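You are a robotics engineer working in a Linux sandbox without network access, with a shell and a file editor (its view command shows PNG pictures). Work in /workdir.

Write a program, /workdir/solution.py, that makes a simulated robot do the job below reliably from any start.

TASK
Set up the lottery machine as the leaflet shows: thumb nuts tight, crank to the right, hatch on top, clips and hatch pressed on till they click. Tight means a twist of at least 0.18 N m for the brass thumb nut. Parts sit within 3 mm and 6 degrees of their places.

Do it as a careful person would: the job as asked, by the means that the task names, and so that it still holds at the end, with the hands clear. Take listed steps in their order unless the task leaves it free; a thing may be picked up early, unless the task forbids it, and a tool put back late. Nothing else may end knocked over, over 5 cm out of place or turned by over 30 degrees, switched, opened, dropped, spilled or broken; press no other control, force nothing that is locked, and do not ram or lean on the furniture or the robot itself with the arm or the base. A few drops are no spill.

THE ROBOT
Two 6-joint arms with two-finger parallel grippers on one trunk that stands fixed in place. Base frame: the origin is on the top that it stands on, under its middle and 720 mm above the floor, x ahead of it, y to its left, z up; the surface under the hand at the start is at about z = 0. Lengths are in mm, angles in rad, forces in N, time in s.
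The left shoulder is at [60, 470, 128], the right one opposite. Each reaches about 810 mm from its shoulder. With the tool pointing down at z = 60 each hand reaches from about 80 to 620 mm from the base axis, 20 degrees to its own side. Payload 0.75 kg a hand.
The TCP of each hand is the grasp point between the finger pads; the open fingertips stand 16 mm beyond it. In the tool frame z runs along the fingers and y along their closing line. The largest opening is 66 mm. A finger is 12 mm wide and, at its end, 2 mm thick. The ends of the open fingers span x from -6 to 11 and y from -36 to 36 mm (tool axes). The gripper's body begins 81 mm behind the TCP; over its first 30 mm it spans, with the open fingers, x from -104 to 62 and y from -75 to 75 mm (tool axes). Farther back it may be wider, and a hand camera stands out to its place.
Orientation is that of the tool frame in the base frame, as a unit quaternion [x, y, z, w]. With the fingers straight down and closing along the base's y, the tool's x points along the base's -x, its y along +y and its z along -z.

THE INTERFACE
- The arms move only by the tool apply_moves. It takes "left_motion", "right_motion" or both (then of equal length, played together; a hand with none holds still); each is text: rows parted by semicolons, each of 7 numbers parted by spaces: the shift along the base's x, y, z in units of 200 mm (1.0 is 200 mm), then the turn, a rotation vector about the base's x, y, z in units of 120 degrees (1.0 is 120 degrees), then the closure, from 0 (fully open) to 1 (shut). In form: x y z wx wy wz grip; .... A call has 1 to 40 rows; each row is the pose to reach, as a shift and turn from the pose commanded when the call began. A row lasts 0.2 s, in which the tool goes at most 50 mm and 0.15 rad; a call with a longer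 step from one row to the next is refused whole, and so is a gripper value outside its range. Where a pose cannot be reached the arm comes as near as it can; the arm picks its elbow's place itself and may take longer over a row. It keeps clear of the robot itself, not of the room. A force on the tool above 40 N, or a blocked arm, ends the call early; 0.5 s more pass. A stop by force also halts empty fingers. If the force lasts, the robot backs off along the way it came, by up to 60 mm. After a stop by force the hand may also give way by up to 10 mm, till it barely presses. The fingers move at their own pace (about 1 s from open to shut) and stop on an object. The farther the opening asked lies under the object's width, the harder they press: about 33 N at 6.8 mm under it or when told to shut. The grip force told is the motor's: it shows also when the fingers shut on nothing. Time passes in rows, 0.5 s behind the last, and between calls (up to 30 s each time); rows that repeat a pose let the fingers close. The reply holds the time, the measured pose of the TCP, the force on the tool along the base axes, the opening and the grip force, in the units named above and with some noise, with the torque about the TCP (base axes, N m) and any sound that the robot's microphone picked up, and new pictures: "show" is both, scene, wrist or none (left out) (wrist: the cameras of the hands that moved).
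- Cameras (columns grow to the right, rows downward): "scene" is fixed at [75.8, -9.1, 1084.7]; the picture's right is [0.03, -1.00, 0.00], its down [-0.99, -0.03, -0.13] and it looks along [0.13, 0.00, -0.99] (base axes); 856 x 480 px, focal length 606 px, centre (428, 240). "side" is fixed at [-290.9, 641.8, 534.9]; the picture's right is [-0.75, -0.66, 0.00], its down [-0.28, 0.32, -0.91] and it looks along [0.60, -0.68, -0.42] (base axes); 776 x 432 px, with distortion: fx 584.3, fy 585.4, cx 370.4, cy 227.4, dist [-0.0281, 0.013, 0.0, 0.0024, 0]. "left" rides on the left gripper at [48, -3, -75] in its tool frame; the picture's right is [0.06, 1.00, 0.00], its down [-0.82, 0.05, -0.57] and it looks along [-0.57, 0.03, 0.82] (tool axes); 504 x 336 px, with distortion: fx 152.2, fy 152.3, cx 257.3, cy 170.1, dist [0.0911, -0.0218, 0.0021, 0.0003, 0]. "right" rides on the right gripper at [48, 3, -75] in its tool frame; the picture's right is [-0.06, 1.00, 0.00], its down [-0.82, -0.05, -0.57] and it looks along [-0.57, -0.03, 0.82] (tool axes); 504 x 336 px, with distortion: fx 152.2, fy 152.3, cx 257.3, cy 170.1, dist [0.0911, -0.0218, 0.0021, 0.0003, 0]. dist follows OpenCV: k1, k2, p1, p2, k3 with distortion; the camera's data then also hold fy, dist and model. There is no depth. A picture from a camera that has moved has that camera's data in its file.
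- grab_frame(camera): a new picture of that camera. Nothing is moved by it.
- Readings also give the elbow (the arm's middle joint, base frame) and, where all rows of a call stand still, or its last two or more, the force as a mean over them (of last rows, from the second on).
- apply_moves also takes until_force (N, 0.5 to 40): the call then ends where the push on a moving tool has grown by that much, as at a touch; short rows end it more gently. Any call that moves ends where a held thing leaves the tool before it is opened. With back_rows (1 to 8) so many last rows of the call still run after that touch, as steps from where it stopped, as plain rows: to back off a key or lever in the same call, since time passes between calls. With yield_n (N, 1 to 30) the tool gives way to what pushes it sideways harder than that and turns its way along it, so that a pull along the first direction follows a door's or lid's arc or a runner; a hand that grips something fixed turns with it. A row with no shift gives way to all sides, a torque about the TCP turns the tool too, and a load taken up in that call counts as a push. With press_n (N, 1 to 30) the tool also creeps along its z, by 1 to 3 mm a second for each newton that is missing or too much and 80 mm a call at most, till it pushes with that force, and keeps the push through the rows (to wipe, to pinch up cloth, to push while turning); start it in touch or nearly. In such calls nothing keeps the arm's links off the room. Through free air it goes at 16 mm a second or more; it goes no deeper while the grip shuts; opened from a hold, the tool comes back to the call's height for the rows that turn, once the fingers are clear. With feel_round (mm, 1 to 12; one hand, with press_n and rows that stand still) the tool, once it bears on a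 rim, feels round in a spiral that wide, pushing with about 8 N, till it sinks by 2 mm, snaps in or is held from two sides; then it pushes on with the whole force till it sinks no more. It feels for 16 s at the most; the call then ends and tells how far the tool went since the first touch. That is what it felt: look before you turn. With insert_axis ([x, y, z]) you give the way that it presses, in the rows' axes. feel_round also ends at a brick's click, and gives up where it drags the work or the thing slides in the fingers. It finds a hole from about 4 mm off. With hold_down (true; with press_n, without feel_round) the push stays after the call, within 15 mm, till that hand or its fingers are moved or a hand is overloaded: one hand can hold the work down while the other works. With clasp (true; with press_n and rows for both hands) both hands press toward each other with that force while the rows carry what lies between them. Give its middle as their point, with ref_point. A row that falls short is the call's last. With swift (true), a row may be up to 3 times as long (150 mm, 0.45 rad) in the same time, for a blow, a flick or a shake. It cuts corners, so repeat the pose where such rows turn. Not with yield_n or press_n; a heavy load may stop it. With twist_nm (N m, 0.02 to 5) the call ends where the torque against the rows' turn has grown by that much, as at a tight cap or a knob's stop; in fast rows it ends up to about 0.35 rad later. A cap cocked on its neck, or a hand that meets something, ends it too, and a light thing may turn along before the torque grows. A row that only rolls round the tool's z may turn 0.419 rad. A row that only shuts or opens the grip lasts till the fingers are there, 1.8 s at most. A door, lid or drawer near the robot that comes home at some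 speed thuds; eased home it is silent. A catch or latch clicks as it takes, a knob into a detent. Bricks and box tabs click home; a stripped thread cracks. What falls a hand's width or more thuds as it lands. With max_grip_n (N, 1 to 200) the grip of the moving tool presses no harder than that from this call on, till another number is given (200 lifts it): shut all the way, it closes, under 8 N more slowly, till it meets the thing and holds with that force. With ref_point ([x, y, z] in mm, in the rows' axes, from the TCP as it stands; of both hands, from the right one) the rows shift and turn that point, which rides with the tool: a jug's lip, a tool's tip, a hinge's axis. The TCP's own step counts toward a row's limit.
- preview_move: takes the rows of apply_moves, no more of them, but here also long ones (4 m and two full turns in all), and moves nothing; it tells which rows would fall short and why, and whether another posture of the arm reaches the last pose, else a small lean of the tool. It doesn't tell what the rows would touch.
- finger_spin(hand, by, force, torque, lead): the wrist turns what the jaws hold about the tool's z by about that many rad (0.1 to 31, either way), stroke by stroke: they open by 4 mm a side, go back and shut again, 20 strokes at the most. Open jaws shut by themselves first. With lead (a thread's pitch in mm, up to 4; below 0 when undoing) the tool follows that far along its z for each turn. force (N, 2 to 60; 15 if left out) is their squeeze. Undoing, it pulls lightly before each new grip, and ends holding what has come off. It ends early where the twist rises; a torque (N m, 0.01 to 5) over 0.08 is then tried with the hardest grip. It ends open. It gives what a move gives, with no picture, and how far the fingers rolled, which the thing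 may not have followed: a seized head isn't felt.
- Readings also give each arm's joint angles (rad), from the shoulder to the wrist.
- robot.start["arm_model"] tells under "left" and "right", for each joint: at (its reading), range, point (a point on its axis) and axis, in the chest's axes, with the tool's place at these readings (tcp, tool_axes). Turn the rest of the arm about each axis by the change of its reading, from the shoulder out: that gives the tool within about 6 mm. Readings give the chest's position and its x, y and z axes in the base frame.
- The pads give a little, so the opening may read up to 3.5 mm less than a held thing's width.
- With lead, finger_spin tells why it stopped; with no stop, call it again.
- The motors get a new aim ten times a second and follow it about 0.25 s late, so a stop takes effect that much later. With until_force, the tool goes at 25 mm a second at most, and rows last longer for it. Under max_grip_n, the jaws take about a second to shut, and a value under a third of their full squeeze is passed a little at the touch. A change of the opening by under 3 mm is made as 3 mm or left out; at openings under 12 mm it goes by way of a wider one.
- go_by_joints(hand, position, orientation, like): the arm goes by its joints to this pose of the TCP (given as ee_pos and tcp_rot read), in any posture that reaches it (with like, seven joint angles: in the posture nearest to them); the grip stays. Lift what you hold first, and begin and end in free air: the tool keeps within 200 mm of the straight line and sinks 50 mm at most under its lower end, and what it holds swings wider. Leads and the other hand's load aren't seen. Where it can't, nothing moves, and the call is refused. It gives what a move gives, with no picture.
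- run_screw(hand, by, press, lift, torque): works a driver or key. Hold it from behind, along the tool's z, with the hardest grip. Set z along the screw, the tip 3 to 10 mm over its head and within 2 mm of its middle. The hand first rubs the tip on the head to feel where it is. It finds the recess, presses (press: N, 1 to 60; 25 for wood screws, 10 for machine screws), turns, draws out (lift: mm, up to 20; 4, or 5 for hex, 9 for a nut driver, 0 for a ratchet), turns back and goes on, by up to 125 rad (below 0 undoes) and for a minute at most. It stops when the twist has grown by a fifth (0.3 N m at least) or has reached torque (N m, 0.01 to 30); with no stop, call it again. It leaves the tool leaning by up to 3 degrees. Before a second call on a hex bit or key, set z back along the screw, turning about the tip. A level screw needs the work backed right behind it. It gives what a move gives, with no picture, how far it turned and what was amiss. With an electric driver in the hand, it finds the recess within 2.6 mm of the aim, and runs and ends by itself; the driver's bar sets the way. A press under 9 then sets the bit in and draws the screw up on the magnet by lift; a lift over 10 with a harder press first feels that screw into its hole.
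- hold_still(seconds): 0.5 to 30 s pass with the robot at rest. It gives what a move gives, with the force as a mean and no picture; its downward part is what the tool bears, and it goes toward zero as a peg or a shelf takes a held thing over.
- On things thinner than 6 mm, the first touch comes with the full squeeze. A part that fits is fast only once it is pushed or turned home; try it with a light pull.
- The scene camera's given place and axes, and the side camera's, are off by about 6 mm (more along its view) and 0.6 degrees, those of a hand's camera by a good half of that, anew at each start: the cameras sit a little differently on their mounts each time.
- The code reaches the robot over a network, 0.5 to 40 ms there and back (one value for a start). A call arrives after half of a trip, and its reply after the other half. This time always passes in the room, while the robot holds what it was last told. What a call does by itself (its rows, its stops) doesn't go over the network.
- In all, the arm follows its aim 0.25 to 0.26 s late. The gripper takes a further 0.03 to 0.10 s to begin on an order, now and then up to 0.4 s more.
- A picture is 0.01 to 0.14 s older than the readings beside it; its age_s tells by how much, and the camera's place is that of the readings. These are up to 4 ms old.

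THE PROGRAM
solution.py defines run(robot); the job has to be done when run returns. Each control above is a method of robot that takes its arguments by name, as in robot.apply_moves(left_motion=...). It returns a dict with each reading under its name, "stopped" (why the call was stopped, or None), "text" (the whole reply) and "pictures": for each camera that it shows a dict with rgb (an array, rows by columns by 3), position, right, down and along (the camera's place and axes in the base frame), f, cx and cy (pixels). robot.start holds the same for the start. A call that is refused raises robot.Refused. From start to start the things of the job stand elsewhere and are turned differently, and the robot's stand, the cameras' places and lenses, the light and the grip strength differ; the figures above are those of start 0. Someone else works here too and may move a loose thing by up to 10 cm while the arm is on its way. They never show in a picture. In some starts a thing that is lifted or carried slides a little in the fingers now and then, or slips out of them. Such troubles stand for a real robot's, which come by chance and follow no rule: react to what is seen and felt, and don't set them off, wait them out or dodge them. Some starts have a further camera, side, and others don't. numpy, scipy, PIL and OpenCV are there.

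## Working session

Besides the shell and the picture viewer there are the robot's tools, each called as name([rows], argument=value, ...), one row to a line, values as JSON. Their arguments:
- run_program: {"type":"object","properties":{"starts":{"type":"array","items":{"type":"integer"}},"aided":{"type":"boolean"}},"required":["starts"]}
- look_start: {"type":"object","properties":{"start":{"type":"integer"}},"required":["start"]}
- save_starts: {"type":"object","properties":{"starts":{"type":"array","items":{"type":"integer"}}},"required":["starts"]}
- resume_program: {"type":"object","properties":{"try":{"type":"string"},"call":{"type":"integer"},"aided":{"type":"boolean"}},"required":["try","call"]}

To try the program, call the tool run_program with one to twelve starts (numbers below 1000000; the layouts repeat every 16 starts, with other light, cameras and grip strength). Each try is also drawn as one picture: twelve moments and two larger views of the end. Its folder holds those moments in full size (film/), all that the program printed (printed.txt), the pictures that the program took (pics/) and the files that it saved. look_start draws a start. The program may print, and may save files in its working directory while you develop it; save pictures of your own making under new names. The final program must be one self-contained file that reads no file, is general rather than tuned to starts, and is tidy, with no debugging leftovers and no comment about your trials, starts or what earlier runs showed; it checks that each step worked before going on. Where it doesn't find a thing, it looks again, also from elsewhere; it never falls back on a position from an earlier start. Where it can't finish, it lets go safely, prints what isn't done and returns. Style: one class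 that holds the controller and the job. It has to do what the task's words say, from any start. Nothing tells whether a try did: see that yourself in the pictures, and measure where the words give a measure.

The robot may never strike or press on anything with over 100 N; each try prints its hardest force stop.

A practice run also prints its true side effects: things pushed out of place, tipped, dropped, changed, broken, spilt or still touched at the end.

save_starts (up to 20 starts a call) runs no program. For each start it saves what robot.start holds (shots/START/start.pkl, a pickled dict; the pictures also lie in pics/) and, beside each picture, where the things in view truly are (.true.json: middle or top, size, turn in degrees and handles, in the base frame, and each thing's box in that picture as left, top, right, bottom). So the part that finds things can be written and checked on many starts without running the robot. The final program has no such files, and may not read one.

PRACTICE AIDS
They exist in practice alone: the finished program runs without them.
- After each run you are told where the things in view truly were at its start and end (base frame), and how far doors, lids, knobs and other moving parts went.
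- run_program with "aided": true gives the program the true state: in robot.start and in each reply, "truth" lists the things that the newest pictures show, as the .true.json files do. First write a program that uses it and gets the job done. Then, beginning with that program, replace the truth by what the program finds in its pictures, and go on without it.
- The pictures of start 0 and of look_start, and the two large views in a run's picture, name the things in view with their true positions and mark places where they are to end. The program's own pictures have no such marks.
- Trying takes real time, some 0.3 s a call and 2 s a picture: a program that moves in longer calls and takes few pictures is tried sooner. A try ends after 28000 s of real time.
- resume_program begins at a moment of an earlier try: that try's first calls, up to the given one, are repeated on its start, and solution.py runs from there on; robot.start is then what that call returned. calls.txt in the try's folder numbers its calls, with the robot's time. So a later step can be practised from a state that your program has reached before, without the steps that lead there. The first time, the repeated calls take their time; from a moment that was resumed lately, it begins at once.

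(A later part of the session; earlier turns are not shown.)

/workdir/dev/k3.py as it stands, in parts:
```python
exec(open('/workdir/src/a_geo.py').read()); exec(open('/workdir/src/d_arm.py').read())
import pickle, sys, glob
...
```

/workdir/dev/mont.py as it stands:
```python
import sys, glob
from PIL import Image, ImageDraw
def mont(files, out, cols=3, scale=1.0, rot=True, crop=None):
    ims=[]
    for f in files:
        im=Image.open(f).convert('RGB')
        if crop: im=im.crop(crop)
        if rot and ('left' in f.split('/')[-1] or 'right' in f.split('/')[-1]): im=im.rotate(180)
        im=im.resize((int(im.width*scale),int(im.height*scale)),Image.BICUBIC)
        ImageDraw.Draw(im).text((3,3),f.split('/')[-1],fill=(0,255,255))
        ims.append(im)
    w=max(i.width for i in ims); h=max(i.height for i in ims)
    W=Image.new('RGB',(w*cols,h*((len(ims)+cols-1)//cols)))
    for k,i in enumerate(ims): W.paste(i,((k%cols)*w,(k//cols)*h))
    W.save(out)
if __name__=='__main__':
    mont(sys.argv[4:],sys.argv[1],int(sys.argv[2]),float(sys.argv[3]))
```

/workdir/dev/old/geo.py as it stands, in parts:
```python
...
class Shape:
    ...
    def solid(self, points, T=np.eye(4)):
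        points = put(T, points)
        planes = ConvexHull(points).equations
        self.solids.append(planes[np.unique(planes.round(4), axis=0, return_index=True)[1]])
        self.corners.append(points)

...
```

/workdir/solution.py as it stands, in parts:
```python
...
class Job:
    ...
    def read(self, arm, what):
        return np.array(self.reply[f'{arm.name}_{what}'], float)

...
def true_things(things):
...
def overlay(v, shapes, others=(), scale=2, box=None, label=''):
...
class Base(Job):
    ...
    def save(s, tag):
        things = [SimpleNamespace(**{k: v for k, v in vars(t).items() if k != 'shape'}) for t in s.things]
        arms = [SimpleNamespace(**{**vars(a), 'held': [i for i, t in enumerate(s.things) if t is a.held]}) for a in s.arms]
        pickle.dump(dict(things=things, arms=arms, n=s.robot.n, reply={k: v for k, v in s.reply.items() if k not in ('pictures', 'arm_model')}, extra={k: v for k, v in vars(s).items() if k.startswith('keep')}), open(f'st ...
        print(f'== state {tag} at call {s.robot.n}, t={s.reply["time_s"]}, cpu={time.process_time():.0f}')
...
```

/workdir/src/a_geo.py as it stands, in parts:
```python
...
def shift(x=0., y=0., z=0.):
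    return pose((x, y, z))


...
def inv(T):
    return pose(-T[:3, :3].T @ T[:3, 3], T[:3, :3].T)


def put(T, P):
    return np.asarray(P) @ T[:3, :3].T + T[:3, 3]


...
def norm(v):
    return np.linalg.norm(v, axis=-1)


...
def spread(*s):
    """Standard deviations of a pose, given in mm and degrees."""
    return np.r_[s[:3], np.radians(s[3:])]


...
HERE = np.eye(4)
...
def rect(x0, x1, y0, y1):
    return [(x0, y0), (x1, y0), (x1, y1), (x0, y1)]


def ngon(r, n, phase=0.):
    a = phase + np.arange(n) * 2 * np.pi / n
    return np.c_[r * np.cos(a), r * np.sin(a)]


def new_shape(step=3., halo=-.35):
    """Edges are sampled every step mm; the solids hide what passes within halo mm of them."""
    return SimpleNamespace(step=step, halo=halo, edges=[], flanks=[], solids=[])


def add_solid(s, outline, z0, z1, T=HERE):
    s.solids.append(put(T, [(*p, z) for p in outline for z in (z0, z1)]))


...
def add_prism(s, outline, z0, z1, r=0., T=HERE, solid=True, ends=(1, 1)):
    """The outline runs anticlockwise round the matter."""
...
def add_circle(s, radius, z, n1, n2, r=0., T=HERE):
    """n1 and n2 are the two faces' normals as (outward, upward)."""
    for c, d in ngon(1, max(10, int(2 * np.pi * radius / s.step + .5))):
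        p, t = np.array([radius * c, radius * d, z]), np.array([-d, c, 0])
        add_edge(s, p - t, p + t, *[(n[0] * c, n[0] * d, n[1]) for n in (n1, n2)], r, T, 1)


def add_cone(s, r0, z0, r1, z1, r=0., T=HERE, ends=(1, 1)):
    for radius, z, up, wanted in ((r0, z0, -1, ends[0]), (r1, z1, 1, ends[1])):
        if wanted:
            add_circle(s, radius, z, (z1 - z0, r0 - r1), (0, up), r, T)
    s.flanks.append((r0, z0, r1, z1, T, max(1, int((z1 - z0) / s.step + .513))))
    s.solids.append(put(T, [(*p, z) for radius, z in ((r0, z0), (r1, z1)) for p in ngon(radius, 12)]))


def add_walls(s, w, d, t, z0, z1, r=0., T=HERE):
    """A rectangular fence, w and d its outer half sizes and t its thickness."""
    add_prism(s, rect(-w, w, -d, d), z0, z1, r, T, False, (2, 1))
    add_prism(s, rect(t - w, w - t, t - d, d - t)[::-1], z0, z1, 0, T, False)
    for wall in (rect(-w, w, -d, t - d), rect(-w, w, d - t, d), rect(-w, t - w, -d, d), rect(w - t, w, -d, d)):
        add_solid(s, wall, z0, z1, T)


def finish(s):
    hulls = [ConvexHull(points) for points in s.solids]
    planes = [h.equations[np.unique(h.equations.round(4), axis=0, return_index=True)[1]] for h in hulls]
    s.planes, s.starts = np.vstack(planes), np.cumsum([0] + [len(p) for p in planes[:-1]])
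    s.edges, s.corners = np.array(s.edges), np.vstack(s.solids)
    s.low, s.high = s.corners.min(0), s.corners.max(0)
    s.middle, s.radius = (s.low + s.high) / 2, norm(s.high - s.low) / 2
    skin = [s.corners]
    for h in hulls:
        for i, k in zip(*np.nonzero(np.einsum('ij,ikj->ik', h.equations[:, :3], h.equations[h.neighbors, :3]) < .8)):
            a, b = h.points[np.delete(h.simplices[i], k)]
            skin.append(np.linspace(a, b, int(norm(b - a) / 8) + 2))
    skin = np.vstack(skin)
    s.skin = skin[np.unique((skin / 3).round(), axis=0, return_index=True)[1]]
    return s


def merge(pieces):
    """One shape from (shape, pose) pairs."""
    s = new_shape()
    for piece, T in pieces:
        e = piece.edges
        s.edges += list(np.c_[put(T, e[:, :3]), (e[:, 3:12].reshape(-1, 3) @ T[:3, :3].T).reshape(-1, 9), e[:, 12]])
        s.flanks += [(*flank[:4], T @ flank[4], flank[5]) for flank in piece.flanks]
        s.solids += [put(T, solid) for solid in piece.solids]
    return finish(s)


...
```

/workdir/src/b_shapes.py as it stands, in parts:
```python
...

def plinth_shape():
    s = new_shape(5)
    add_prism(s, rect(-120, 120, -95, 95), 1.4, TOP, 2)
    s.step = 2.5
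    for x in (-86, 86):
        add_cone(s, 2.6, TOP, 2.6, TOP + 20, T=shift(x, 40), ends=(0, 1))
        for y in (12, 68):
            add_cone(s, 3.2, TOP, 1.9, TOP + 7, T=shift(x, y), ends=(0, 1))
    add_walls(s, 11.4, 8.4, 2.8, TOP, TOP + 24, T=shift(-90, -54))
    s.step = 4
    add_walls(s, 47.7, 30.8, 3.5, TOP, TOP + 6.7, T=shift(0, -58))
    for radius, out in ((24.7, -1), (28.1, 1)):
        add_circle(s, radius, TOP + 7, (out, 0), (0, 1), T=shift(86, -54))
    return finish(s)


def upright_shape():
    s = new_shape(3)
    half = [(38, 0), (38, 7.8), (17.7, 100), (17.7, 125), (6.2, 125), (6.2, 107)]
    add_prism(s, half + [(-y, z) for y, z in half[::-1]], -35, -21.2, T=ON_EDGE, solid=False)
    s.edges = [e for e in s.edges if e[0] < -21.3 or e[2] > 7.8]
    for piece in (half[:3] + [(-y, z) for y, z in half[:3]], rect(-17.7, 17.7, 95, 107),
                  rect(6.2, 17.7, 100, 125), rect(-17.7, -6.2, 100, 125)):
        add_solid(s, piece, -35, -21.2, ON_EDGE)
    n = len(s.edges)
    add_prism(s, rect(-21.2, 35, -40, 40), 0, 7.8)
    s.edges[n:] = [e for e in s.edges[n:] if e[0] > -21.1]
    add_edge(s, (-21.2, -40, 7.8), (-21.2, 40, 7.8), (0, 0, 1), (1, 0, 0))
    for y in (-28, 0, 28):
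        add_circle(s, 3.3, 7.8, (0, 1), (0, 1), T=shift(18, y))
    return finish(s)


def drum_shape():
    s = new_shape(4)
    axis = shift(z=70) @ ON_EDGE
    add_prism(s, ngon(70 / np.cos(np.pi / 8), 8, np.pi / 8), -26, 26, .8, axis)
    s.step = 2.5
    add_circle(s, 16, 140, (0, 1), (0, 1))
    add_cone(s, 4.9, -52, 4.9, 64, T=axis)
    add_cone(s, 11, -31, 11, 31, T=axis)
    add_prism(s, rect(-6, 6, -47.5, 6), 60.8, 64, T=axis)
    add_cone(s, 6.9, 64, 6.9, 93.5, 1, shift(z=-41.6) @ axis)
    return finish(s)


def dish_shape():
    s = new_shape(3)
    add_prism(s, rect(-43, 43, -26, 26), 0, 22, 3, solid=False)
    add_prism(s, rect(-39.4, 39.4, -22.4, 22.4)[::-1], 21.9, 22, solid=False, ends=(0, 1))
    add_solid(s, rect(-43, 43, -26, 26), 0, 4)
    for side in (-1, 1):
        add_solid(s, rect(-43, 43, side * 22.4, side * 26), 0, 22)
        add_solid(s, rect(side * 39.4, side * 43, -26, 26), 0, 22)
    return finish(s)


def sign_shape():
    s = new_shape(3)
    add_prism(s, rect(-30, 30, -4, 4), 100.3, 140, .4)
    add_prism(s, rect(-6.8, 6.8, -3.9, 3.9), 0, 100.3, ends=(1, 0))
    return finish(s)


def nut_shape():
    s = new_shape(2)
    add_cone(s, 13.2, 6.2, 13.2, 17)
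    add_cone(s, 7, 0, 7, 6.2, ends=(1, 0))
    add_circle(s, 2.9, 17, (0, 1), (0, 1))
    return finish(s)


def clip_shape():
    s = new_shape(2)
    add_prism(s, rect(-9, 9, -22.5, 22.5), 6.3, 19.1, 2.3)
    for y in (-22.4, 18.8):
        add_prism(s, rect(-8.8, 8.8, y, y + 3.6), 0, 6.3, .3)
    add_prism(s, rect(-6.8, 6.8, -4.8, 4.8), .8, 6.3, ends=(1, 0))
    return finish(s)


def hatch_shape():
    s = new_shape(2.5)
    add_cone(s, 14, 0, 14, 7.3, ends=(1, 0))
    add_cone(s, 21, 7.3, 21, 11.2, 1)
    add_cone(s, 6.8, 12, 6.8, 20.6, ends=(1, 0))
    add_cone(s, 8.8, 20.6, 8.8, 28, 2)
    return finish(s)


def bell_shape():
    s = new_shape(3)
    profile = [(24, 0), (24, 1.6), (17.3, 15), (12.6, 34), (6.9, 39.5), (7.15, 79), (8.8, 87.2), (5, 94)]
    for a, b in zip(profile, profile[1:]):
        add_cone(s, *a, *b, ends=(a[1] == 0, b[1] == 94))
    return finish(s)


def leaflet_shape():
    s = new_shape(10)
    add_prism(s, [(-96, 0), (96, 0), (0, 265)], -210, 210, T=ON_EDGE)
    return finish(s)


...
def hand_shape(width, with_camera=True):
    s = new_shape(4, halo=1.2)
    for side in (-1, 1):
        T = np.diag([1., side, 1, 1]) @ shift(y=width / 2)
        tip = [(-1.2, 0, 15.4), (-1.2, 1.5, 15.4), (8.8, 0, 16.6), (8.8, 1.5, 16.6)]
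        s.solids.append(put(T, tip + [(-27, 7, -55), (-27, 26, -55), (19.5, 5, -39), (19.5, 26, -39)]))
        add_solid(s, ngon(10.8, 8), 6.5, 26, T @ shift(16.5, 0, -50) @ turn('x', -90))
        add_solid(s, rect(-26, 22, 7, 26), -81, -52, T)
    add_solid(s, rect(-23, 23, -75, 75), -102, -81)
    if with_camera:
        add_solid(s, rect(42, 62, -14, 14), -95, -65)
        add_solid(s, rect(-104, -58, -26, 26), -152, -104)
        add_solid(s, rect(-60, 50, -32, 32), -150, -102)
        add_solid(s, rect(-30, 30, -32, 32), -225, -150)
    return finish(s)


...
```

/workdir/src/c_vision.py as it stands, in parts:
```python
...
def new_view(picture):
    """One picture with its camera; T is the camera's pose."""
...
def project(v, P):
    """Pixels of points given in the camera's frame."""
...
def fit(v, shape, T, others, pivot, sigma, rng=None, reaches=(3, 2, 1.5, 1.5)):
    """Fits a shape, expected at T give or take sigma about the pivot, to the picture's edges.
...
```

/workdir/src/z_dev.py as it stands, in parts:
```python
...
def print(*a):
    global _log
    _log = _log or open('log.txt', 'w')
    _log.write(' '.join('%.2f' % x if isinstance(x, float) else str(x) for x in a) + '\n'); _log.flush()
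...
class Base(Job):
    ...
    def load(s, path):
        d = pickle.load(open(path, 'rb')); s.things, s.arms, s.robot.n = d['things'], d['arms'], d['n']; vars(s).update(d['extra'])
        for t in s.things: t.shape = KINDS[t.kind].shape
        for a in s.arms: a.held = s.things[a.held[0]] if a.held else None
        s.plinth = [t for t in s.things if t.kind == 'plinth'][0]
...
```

View /workdir/tmp/m.png

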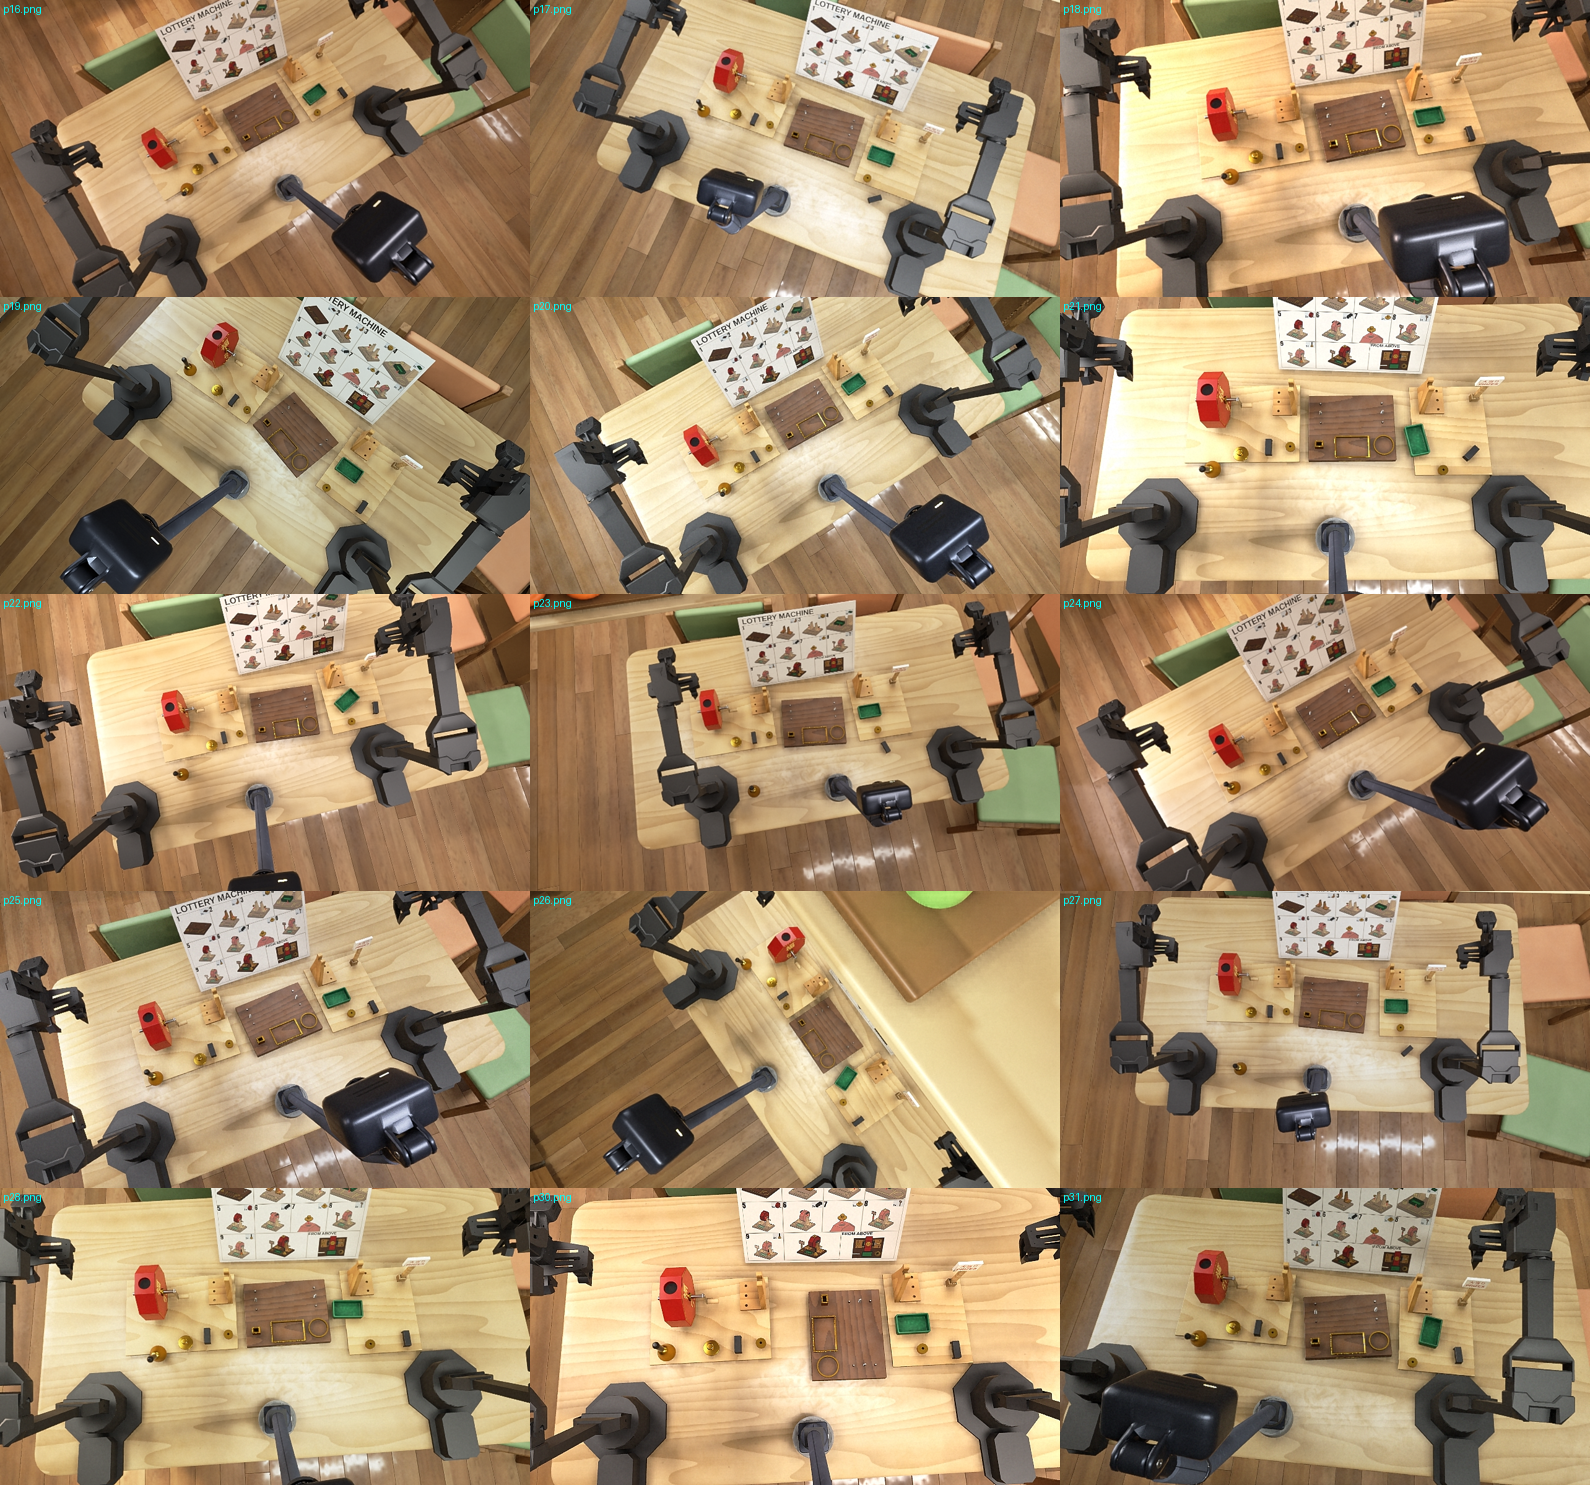

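```bash
cd /workdir; python3 dev/mont.py tmp/m.png 2 0.9 runs/024_start26/pics/000_side.png runs/024_start26/pics/000_left.png runs/024_start26/pics/000_right.png tmp/p26.png; python3 - <<'E'
import json
for c in ('side','scene'):
    print(json.load(open(f'/workdir/runs/024_start26/pics/000_{c}.json')))
E
```

```text
{'position': [-442.3, -608.4, 548.6], 'right': [0.6398, -0.7685, 0.0], 'down': [-0.3135, -0.261, -0.913], 'along': [0.7017, 0.5842, -0.4079], 'f': 558.2, 'cx': 370.4, 'cy': 227.4, 'fy': 559.2, 'dist': [-0.0281, 0.013, 0.0, 0.0024, 0], 'model': 'radial', 'age_s': 0.034}
{'position': [103.6, -40.7, 1134.9], 'right': [0.8142, -0.5805, 0.0], 'down': [-0.577, -0.8093, -0.1095], 'along': [0.0636, 0.0891, -0.994], 'f': 461.7, 'cx': 428.0, 'cy': 240.0, 'age_s': 0.045}
```

View /workdir/tmp/m.png

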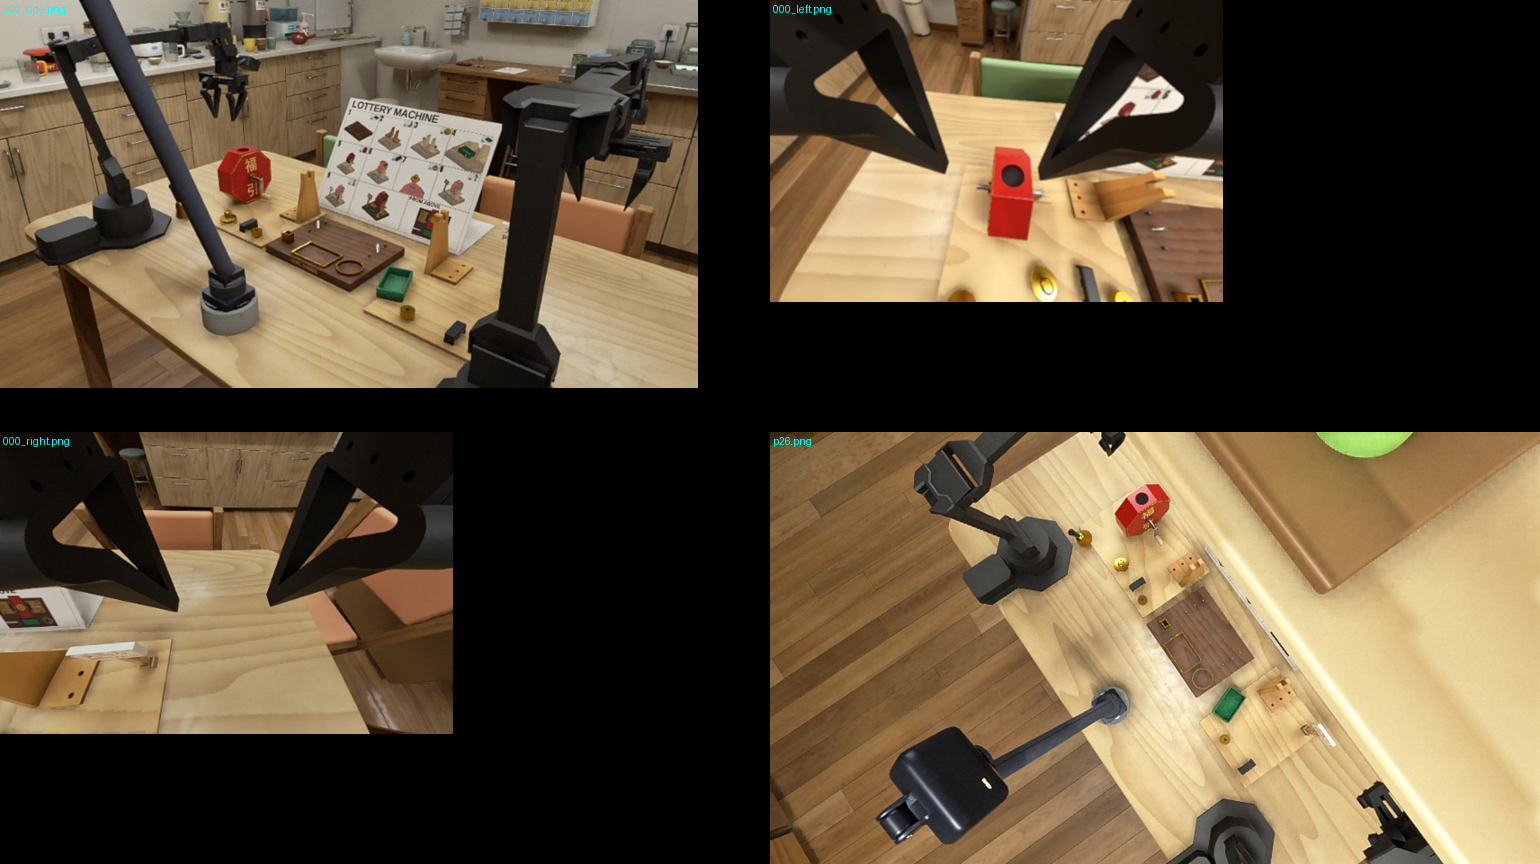

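```bash
cd /workdir; cat dev/old/r_nut.py; grep -v "see " runs/018_start0/log.txt | cut -c1-170 | tail -60; cat dev/fake.py dev/p1.py
```

```text
def run(robot):
    s = Dev(robot); s.load('/workdir/runs/017_start0/state_224.pkl'); s.remerge()
    arm = s.arms[0]; kind, rel = STEPS[2]
    seat = s.plinth.T @ rel
    def tool(up, a): return seat @ shift(z=up) @ turn('z', a) @ shift(1.5) @ grip_pose((0, 0, 14), 0, 0)
    def rep(tag, goal):
        T = inv(seat) @ s.tool(arm); lag = np.degrees(rotvec(inv(goal) @ s.tool(arm)))
        print(s.robot.n, tag, 'pad', (put(T, PAD) - (0, 0, 14)).round(2), 'lag', lag.round(2), 'F', s.read(arm, 'contact_force'), 'M', s.read(arm, 'moment'), 'w', s.read(arm, 'grip_width'), s.read(arm, 'finger_force'), 't', s.reply['time_s'], 'real', time.time() - t0)
        return lag[2]
    def truth():
        r = s.robot.grab_frame(camera='left')
        print('   truth', [(t['centre'], t['yaw'], t['tilt'], t['foot_top_z']) for t in r['truth'] if 'nut' in t['name'] and t['centre'][0] > 300])
        return [t['yaw'] for t in r['truth'] if 'nut' in t['name'] and t['centre'][0] > 300][0]
    def roll(steps, **kw):
        z = arm.command[:3, 2]
        text = ';'.join(' '.join('%.6f' % x for x in [0, 0, 0, *(z * a / 120), 1 - w / OPEN]) for a, w in steps)
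        s.reply = s.robot.apply_moves(**{arm.name + '_motion': text}, **kw)
        arm.command = arm.command @ turn('z', steps[-1][0]); arm.width = steps[-1][1]
    t0 = time.time()
    O, S = 33, 22; last = truth()
    for k in range(9):
        hold = 1
        one = [(0, O), (-22, O), (-44, O)] + [(-44, O)] * hold + [(-44, S), (-22, S), (0, S)] + [(0, S)] * hold
        roll(one * 4); lag = rep('4 strokes hold %d' % hold, tool(0, -22)); yaw = truth(); went = (last - yaw) % 360; last = yaw; print('went', went)
        if went < 90 or went > 300: break
    s.set_fingers(arm, 33); s.straight(arm, tool(-3, 20), 28); s.settle(arm, tool(-3, 20)); s.set_fingers(arm, 0); rep('shut', tool(-3, 20)); truth()
    s.save('seated')
    for a in list(range(1, 11)) + list(range(12, 41, 4)):
        roll([(1 if a < 11 else 2 if a == 12 else 4, 0)] * 2); rep('a %d' % a, tool(-3, 20 - a))
        if a in (3, 6, 10, 20, 40): truth()
   truth [([337.0, 23.0, 40.0], -148.0, 0, [32.0, 49.0])]
226 4 strokes hold 1 pad [-1.56  1.72  1.01] lag [ 0.06  0.18 -0.95] F [-2.3  6.3  0.3] M [-0.23 -0.02  0.15] w 24.5 13.5 t 437.10 real 23.10
   truth [([337.0, 23.0, 40.0], 45.0, 0, [31.0, 48.0])]
went 167.00
228 4 strokes hold 1 pad [-1.21  3.59  1.22] lag [-0.35  0.18 -0.85] F [ 1.2 -0.5 -0.9] M [ 0.   -0.14  0.06] w 25.9 19.2 t 447.30 real 40.97
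   truth [([339.0, 22.0, 40.0], -123.0, 0, [31.0, 48.0])]
went 168.00
230 4 strokes hold 1 pad [-1.43  3.73  0.7 ] lag [-0.28  0.09 -1.03] F [1.3 0.9 0.2] M [-0.18  0.    0.17] w 26.0 18.9 t 457.10 real 62.46
   truth [([339.0, 22.0, 39.0], 72.0, 0, [31.0, 48.0])]
went 165.00
232 4 strokes hold 1 pad [-0.91  3.97  0.68] lag [-0.38  0.03 -0.94] F [2.2 0.2 0.1] M [-0.1   0.02  0.14] w 25.9 19.4 t 467.40 real 79.11
   truth [([339.0, 22.0, 39.0], -76.0, 0, [30.0, 47.0])]
went 148.00
234 4 strokes hold 1 pad [-8.52  8.05  1.53] lag [ 0.33  0.88 -1.55] F [2.3 2.8 1.3] M [0.   0.05 0.08] w 23.4 7.9 t 477.10 real 95.46
   truth [([340.0, 21.0, 39.0], -135.0, 0, [30.0, 47.0])]
went 59.00
242 shut pad [ 0.91  3.78 -0.87] lag [-0.48 -0.49 -0.26] F [  7.5 -10.9   3.9] M [0.18 0.12 0.08] w 24.5 33.3 t 485.80 real 111.98
   truth [([340.0, 21.0, 39.0], -135.0, 0, [30.0, 47.0])]
== state seated at call 243, t=485.8, cpu=1
244 a 1 pad [ 0.81  3.77 -0.87] lag [-0.49 -0.48 -1.26] F [-1.6  2.   1. ] M [-0.16 -0.02  0.33] w 24.5 32.3 t 486.80 real 114.14
245 a 2 pad [ 0.71  3.66 -0.9 ] lag [-0.38 -0.53 -1.68] F [-2.7  4.3 -0.5] M [-0.19 -0.17  0.53] w 24.6 33.0 t 487.70 real 115.74
246 a 3 pad [ 0.36  3.62 -0.86] lag [-0.38 -0.34 -1.29] F [-2.8  3.8 -1.1] M [-0.19 -0.18  0.52] w 24.7 33.3 t 488.60 real 117.37
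   truth [([340.0, 21.0, 39.0], -136.0, 0, [30.0, 47.0])]
248 a 4 pad [ 0.46  3.53 -0.89] lag [-0.27 -0.39 -1.65] F [ 1.5 -1.1  1.6] M [ 0.06 -0.13  0.54] w 24.8 33.1 t 489.60 real 119.52
249 a 5 pad [ 0.25  3.45 -0.89] lag [-0.25 -0.37 -1.82] F [-2.5  3.8  0.4] M [-0.21  0.02  0.54] w 24.9 32.8 t 490.50 real 121.32
250 a 6 pad [ 0.12  3.52 -0.86] lag [-0.32 -0.27 -1.68] F [ 5.2 -8.6  3.2] M [0.08 0.02 0.59] w 25.0 32.7 t 491.40 real 123.12
   truth [([340.0, 21.0, 39.0], -136.0, 0, [30.0, 47.0])]
252 a 7 pad [-0.52  3.83 -0.86] lag [-0.29 -0.24 -1.53] F [ 5.3 -8.5  3.2] M [0.22 0.15 0.55] w 25.1 33.2 t 492.40 real 125.42
253 a 8 pad [-0.74  3.86 -0.86] lag [-0.26 -0.22 -1.56] F [ 5.8 -8.8  4. ] M [0.16 0.11 0.51] w 25.2 33.5 t 493.30 real 127.29
254 a 9 pad [-0.95  3.8  -0.85] lag [-0.23 -0.19 -1.42] F [ 5.9 -8.   3.9] M [0.18 0.12 0.53] w 25.3 33.2 t 494.30 real 129.11
255 a 10 pad [-1.27  3.65 -1.02] lag [-0.29 -0.1  -1.36] F [ 1.9 -1.8  2.6] M [-0.01  0.03  0.51] w 25.4 33.1 t 495.20 real 131.04
   truth [([340.0, 20.0, 39.0], -136.0, 0, [30.0, 47.0])]
257 a 12 pad [-1.73  3.73 -0.98] lag [-0.25  0.11 -1.42] F [ 0.9 -0.8  3.2] M [-0.07  0.03  0.47] w 25.5 32.5 t 496.20 real 133.58
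258 a 16 pad [-2.57  3.77 -0.98] lag [-0.12  0.19 -1.28] F [-2.9  5.  -0.3] M [-0.08 -0.02  0.4 ] w 25.7 32.8 t 497.10 real 135.61
259 a 20 pad [-3.85  4.45 -1.11] lag [-0.14  0.42 -0.82] F [0.5 0.6 3.6] M [-0.01 -0.08  0.24] w 25.2 33.1 t 498.00 real 137.46
   truth [([340.0, 20.0, 39.0], -136.0, 0, [30.0, 47.0])]
261 a 24 pad [-4.72  5.25 -0.95] lag [-0.15  0.65 -0.69] F [-2.8  7.2  1.9] M [-0.1  -0.1   0.14] w 24.5 32.7 t 499.00 real 139.76
262 a 28 pad [-5.57  6.1  -1.01] lag [-0.07  0.79 -0.8 ] F [ 2.5 -1.2  6.3] M [0.39 0.03 0.18] w 24.0 33.1 t 499.90 real 141.92
263 a 32 pad [-6.25  6.59 -0.95] lag [ 0.06  0.66 -1.21] F [ 2.6 -0.6  6.1] M [0.4  0.08 0.21] w 23.7 32.9 t 500.80 real 144.05
264 a 36 pad [-6.86  7.21 -1.04] lag [ 0.21  0.68 -1.54] F [-2.4  6.7  3.7] M [ 0.16 -0.13  0.35] w 23.5 33.2 t 501.80 real 146.11
265 a 40 pad [-7.33  7.71 -1.1 ] lag [ 0.13  0.81 -1.85] F [1.7 1.6 6.9] M [0.27 0.22 0.37] w 23.6 33.6 t 502.70 real 148.30
   truth [([341.0, 20.0, 39.0], -136.0, 0, [30.0, 47.0])]
"""kinematic stand-in for the robot: checks that code runs, no physics, blank pictures"""
import pickle, json, numpy as np, sys
sys.path.insert(0,'/workdir')
from scipy.spatial.transform import Rotation
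class Fake:
    class Refused(Exception): pass
    def __init__(s, st):
        s.start=pickle.load(open(f'/workdir/shots/{st}/start.pkl','rb'))
        s.start['truth']=json.load(open(f'/workdir/shots/{st}/pics/000_scene.true.json'))['things']
        s.r=dict(s.start); s.r.pop('arm_model'); s.r['text']=''; s.rows=0; s.calls=0
    def apply_moves(s, **kw):
        s.calls+=1
        for h in ('left','right'):
            if h+'_motion' in kw:
                R=np.array([[float(x) for x in r.split()] for r in kw[h+'_motion'].split(';')]); assert len(R)<=40; s.rows+=len(R)
                P=np.vstack([np.zeros(3),R[:,:3]*200]); Q=Rotation.from_rotvec(np.vstack([np.zeros(3),R[:,3:6]*np.radians(120)]))
                assert np.linalg.norm(np.diff(P,axis=0),axis=1).max()<=50 and (Q[1:]*Q[:-1].inv()).magnitude().max()<=.15
                s.r[h+'_ee_pos']=np.array(s.r[h+'_ee_pos'])+P[-1]; s.r[h+'_tcp_rot']=(Q[-1]*Rotation.from_quat(s.r[h+'_tcp_rot'])).as_quat()
                s.r[h+'_grip_width']=66*(1-R[-1,6])
        return dict(s.r)
    def grab_frame(s, **kw): return dict(s.r)
    def preview_move(s, **kw): return dict(text='')
import sys; sys.path[:0]=['/workdir','/workdir/dev']
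from fake import Fake
from solution import *
from builtins import print
for st in map(int,sys.argv[1:]):
    r=Fake(st); s=Base(r); s.seed(); drum=None; print('layout',st)
    for arm in s.arms: s.park(arm)
    for kind,rel in STEPS:
        t0=time.time(); place=s.place(kind,rel)
        part=min([t for t in s.things if t.kind==kind and not t.placed],key=lambda t:norm((t.T-place)[:3,3]))
        P=s.placings(part,place,drum if kind=='hatch' else s.plinth); out=[]
        for p in P:
            k=s.picking(part,p)
            if k: out.append((p.cost+k.cost,p,k))
        out.sort(key=lambda o:o[0])
        print('%-8s %2d %2d %.1fs '%(kind,len(P),len(out),time.time()-t0),' | '.join('%s c%.1f+%.1f lean%3.0f cam%+.1f'%(p.arm.name[0],p.cost,k.cost,180-tilt_of(p.tool),p.tool[2,0]) for c,p,k in out[:3]))
        part.T,part.placed=place,True
        if kind=='drum': drum=part
        if kind=='upright': s.things=[t for t in s.things if t is not part]; s.plinth.shape=merge([(s.plinth.shape,HERE),(part.shape,rel)])
```

```bash
cd /workdir; python3 - <<'E'
import re
p='src/a_geo.py'; s=open(p).read()
s=s.replace('''def new_shape(step=3., halo=-.35):
    """Edges are sampled every step mm; the solids hide what passes within halo mm of them."""
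    return SimpleNamespace(step=step, halo=halo, edges=[], flanks=[], solids=[])


def add_solid(s, outline, z0, z1, T=HERE):
    s.solids.append(put(T, [(*p, z) for p in outline for z in (z0, z1)]))
''','''def new_shape(step=3., colour=None, halo=-.35):
    """What is added has edge samples every step mm and this colour; solids hide what passes within halo mm."""
    return SimpleNamespace(step=step, colour=colour, halo=halo, edges=[], flanks=[], solids=[], colours=[])


def add_hull(s, points, T=HERE):
    s.solids.append(put(T, points))
    s.colours.append(s.colour)


def add_solid(s, outline, z0, z1, T=HERE):
    add_hull(s, [(*p, z) for p in outline for z in (z0, z1)], T)
''')
s=s.replace("    s.solids.append(put(T, [(*p, z) for radius, z in ((r0, z0), (r1, z1)) for p in ngon(radius, 12)]))","    add_hull(s, [(*p, z) for radius, z in ((r0, z0), (r1, z1)) for p in ngon(radius, 12)], T)")
s=s.replace("        s.solids += [put(T, solid) for solid in piece.solids]\n","        s.solids += [put(T, solid) for solid in piece.solids]\n        s.colours += piece.colours\n")
s=s.replace("    s.middle, s.radius = (s.low + s.high) / 2, norm(s.high - s.low) / 2\n","    s.middle, s.radius = (s.low + s.high) / 2, norm(s.high - s.low) / 2\n    s.centroid = np.average([h.points.mean(0) for h in hulls], 0, [h.volume for h in hulls])\n")
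open(p,'w').write(s)
p='src/b_shapes.py'; s=open(p).read()
s=s.replace("""def plinth_shape():
    s = new_shape(5)""","""def plinth_shape():
    s = new_shape(5, 'walnut')""")
s=s.replace("""    s.step = 2.5
    for x in (-86, 86):""","""    s.step, s.colour = 2.5, None
    for x in (-86, 86):""")
s=s.replace("""    add_walls(s, 11.4, 8.4""","""    s.colour = 'brass'
    add_walls(s, 11.4, 8.4""")
s=s.replace("""def upright_shape():
    s = new_shape(3)""","""def upright_shape():
    s = new_shape(3, 'beech')""")
s=s.replace("""def drum_shape():
    s = new_shape(4)""","""def drum_shape():
    s = new_shape(4, 'red')""")
s=s.replace("""    s.step = 2.5
    add_circle(s, 16, 140""","""    s.step, s.colour = 2.5, None
    add_circle(s, 16, 140""")
s=s.replace("""def dish_shape():
    s = new_shape(3)""","""def dish_shape():
    s = new_shape(3, 'green')""")
s=s.replace("""def sign_shape():
    s = new_shape(3)
    add_prism(s, rect(-30, 30, -4, 4), 100.3, 140, .4)
""","""def sign_shape():
    s = new_shape(3, 'white')
    add_prism(s, rect(-30, 30, -4, 4), 100.3, 140, .4)
    s.colour = 'beech'
""")
s=s.replace("""def nut_shape():
    s = new_shape(2)""","""def nut_shape():
    s = new_shape(2, 'brass')""")
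s=s.replace("""def clip_shape():
    s = new_shape(2)""","""def clip_shape():
    s = new_shape(2, 'black')""")
s=s.replace("""def hatch_shape():
    s = new_shape(2.5)""","""def hatch_shape():
    s = new_shape(2.5, 'brass')""")
s=s.replace("""    for a, b in zip(profile, profile[1:]):
""","""    for a, b in zip(profile, profile[1:]):
        s.colour = 'brass' if b[1] < 40 else 'black'
""")
s=s.replace("""def leaflet_shape():
    s = new_shape(10)""","""def leaflet_shape():
    s = new_shape(10, 'white')""")
s=s.replace("s.solids.append(put(T, tip + [(-27, 7, -55), (-27, 26, -55), (19.5, 5, -39), (19.5, 26, -39)]))","add_hull(s, tip + [(-27, 7, -55), (-27, 26, -55), (19.5, 5, -39), (19.5, 26, -39)], T)")
open(p,'w').write(s)
E
cat >> src/c_vision.py <<'E'


def paint(v, shape, T):
    """The shape as the view would show it: the corner of a window in the picture, and the solid seen at each pixel."""
    C = inv(v.T) @ T
    outlines = [project(v, put(C, solid)).clip(-100, v.size + 100) for solid in shape.solids]
    corner = np.vstack(outlines).min(0).astype(int) - 8
    image = np.full((np.vstack(outlines).max(0).astype(int) + 9 - corner)[::-1], -1, np.int16)
    for k in np.argsort([-norm(put(C, solid.mean(0))) + 1e3 * (k == 0) * -1 for k, solid in enumerate(shape.solids)]):
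        cv2.fillConvexPoly(image, cv2.convexHull(np.int32((outlines[k] - corner) * 16)), int(k), shift=4)
    return corner, image
E
cat > dev/r.py <<'E'
def run(robot): pass
E
./mk dev/x3.py dev/r.py
cat > dev/col1.py <<'E'
import sys,glob,json; sys.path[:0]=['/workdir','/workdir/dev']
from solution import *
from builtins import print
rng=np.random.default_rng(0); data=[]; tiles=[]
for f in sorted(glob.glob('/workdir/runs/02[45]_start*/parked.pkl')):
    d=pickle.load(open(f,'rb')); v=new_view(d['scene']); things=true_things(d['truth']) ; n=f.split('start')[1][:2]
    whole=merge([(t.shape,t.T) for t in things if t.kind in ('plinth','drum','dish','clip','nut','hatch','upright')])
    best=max([fit(v,whole,HERE,[],shift(300,0,0),spread(12,12,10,.6,.6,.6),rng) for _ in range(3)],key=lambda f:f.score)
    print(n,best.score,best.change*[1,1,1,57,57,57])
    v.T=inv(best.T)@v.T
    sc=[]
    for t in things:
        if t.kind=='bell': t.T=max([fit(v,t.shape,t.T,[],t.T@shift(z=40),spread(3,3,2,12,12,1),rng) for _ in range(3)],key=lambda f:f.score).T
        sc.append('%s %.2f'%(t.kind,fit(v,t.shape,t.T,[],t.T,spread(1,1,1,.3,.3,1)).score))
    print('   ',sc)
    pickle.dump(dict(T=v.T,things=[(t.kind,t.T) for t in things]),open(f.replace('parked','aligned'),'wb'))
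    if n in ('17','19','26','21'):
        uv=np.vstack([project(v,put(inv(v.T)@t.T,t.shape.corners)) for t in things if t.kind!='leaflet']); box=tuple(int(x) for x in (*uv.min(0)-10,*uv.max(0)+10))
        overlay(v,[(t.shape,t.T) for t in things],scale=800/(box[2]-box[0]),box=box).save(f'/workdir/tmp/a{n}.png')
E
cd tmp; python3 ../dev/col1.py; python3 ../dev/mont.py m.png 2 1 a17.png a21.png a19.png a26.png
```

```text
16 0.6305774282485833 [ 2.4  -1.09 -6.91 -0.24 -0.2  -0.31]
    ['plinth 0.61', 'upright 0.59', 'upright 0.55', 'drum 0.62', 'dish 0.57', 'sign 0.57', 'bell 0.63', 'nut 0.72', 'clip 0.77', 'nut 0.66', 'clip 0.71', 'hatch 0.63', 'small_board 0.47', 'large_board 0.49']
17 0.6339780809063226 [10.51  4.33  3.89  0.14 -0.42  0.31]
    ['plinth 0.64', 'upright 0.58', 'upright 0.57', 'drum 0.64', 'dish 0.61', 'sign 0.60', 'bell 0.71', 'nut 0.68', 'clip 0.66', 'nut 0.68', 'clip 0.72', 'hatch 0.66', 'small_board 0.50', 'large_board 0.46']
18 0.679118824081363 [ 7.34 -2.63  1.53 -0.53 -0.3   0.51]
    ['plinth 0.70', 'upright 0.63', 'upright 0.70', 'drum 0.67', 'dish 0.62', 'sign 0.69', 'bell 0.64', 'nut 0.72', 'clip 0.70', 'nut 0.71', 'clip 0.67', 'hatch 0.64', 'small_board 0.61', 'large_board 0.54']
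19 0.6800774392707251 [ 0.81 -1.34 11.17 -0.05 -0.05 -0.28]
    ['plinth 0.68', 'upright 0.64', 'upright 0.62', 'drum 0.69', 'dish 0.70', 'sign 0.68', 'bell 0.76', 'nut 0.70', 'clip 0.71', 'nut 0.73', 'clip 0.71', 'hatch 0.66', 'small_board 0.54', 'large_board 0.55']
20 0.7180647344616079 [-12.59 -14.13 -15.66  -0.62   0.56  -0.34]
    ['plinth 0.71', 'upright 0.62', 'upright 0.71', 'drum 0.69', 'dish 0.69', 'sign 0.64', 'bell 0.66', 'nut 0.76', 'clip 0.81', 'nut 0.71', 'clip 0.75', 'hatch 0.68', 'small_board 0.56', 'large_board 0.55']
21 0.7102901008824427 [-13.29 -17.05   9.86  -0.84   0.24   0.17]
    ['plinth 0.72', 'upright 0.63', 'upright 0.69', 'drum 0.69', 'dish 0.71', 'sign 0.65', 'bell 0.61', 'nut 0.75', 'clip 0.66', 'nut 0.70', 'clip 0.72', 'hatch 0.70', 'small_board 0.57', 'large_board 0.60']
22 0.6922381758231363 [ -7.37 -18.94  -3.88  -0.93   0.07  -0.66]
    ['plinth 0.68', 'upright 0.62', 'upright 0.67', 'drum 0.68', 'dish 0.62', 'sign 0.50', 'bell 0.61', 'nut 0.77', 'clip 0.76', 'nut 0.70', 'clip 0.69', 'hatch 0.63', 'small_board 0.62', 'leaflet 0.52', 'large_board 0.56']
23 0.6817244952513478 [ 1.47 -2.76  6.18 -0.2   0.01  0.16]
    ['plinth 0.67', 'upright 0.64', 'upright 0.64', 'drum 0.66', 'dish 0.64', 'sign 0.58', 'bell 0.59', 'nut 0.71', 'clip 0.78', 'nut 0.68', 'clip 0.73', 'hatch 0.61', 'large_board 0.51', 'small_board 0.53']
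24 0.6442269548527803 [  0.14 -15.09   2.64  -0.43  -0.31  -0.51]
    ['plinth 0.63', 'upright 0.62', 'upright 0.61', 'drum 0.65', 'dish 0.60', 'sign 0.62', 'bell 0.68', 'nut 0.64', 'clip 0.73', 'nut 0.65', 'clip 0.67', 'hatch 0.61', 'small_board 0.52', 'large_board 0.46']
25 0.7331236534315199 [  2.12  -9.87 -11.91  -0.1    0.02  -0.27]
    ['plinth 0.76', 'upright 0.68', 'upright 0.71', 'drum 0.69', 'dish 0.66', 'sign 0.60', 'bell 0.71', 'nut 0.71', 'clip 0.77', 'nut 0.77', 'clip 0.72', 'hatch 0.60', 'small_board 0.63', 'large_board 0.58']
26 0.674276337265086 [-9.48 -0.11  4.07  0.12  0.26 -0.36]
    ['plinth 0.66', 'upright 0.61', 'upright 0.57', 'drum 0.72', 'dish 0.54', 'sign 0.64', 'bell 0.64', 'nut 0.73', 'clip 0.70', 'nut 0.75', 'clip 0.71', 'hatch 0.66', 'large_board 0.49', 'small_board 0.45']
27 0.6741562188857771 [ 4.28 -4.89  1.45 -0.37 -0.27  0.58]
    ['plinth 0.64', 'upright 0.58', 'upright 0.61', 'drum 0.67', 'dish 0.71', 'sign 0.61', 'bell 0.60', 'nut 0.72', 'clip 0.67', 'nut 0.71', 'clip 0.78', 'hatch 0.69', 'small_board 0.58', 'large_board 0.55']
28 0.7029431362388164 [-8.28  7.46 -1.41  0.27  0.11 -0.5 ]
    ['plinth 0.72', 'upright 0.61', 'upright 0.66', 'drum 0.69', 'dish 0.75', 'sign 0.64', 'bell 0.63', 'nut 0.72', 'clip 0.67', 'nut 0.69', 'clip 0.73', 'hatch 0.64', 'small_board 0.55', 'large_board 0.58']
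29 0.7197179758932264 [ 5.13  8.92 -5.86  0.15 -0.22 -0.11]
    ['plinth 0.76', 'upright 0.66', 'upright 0.70', 'drum 0.71', 'dish 0.72', 'sign 0.75', 'bell 0.71', 'nut 0.70', 'clip 0.71', 'nut 0.75', 'clip 0.69', 'hatch 0.68', 'small_board 0.58', 'large_board 0.63']
30 0.7467724810393533 [ -8.52 -10.57   9.48  -0.47   0.13   0.38]
    ['plinth 0.76', 'upright 0.67', 'upright 0.70', 'drum 0.74', 'dish 0.79', 'sign 0.70', 'bell 0.74', 'nut 0.74', 'clip 0.68', 'nut 0.80', 'clip 0.76', 'hatch 0.70', 'small_board 0.70', 'large_board 0.66']
31 0.6668420246964201 [21.51  4.03 -2.32  0.3  -0.74 -0.2 ]
    ['plinth 0.71', 'upright 0.63', 'upright 0.69', 'drum 0.62', 'dish 0.65', 'sign 0.69', 'bell 0.62', 'nut 0.73', 'clip 0.61', 'nut 0.72', 'clip 0.68', 'hatch 0.61', 'small_board 0.60', 'leaflet 0.40', 'large_board 0.55']
```

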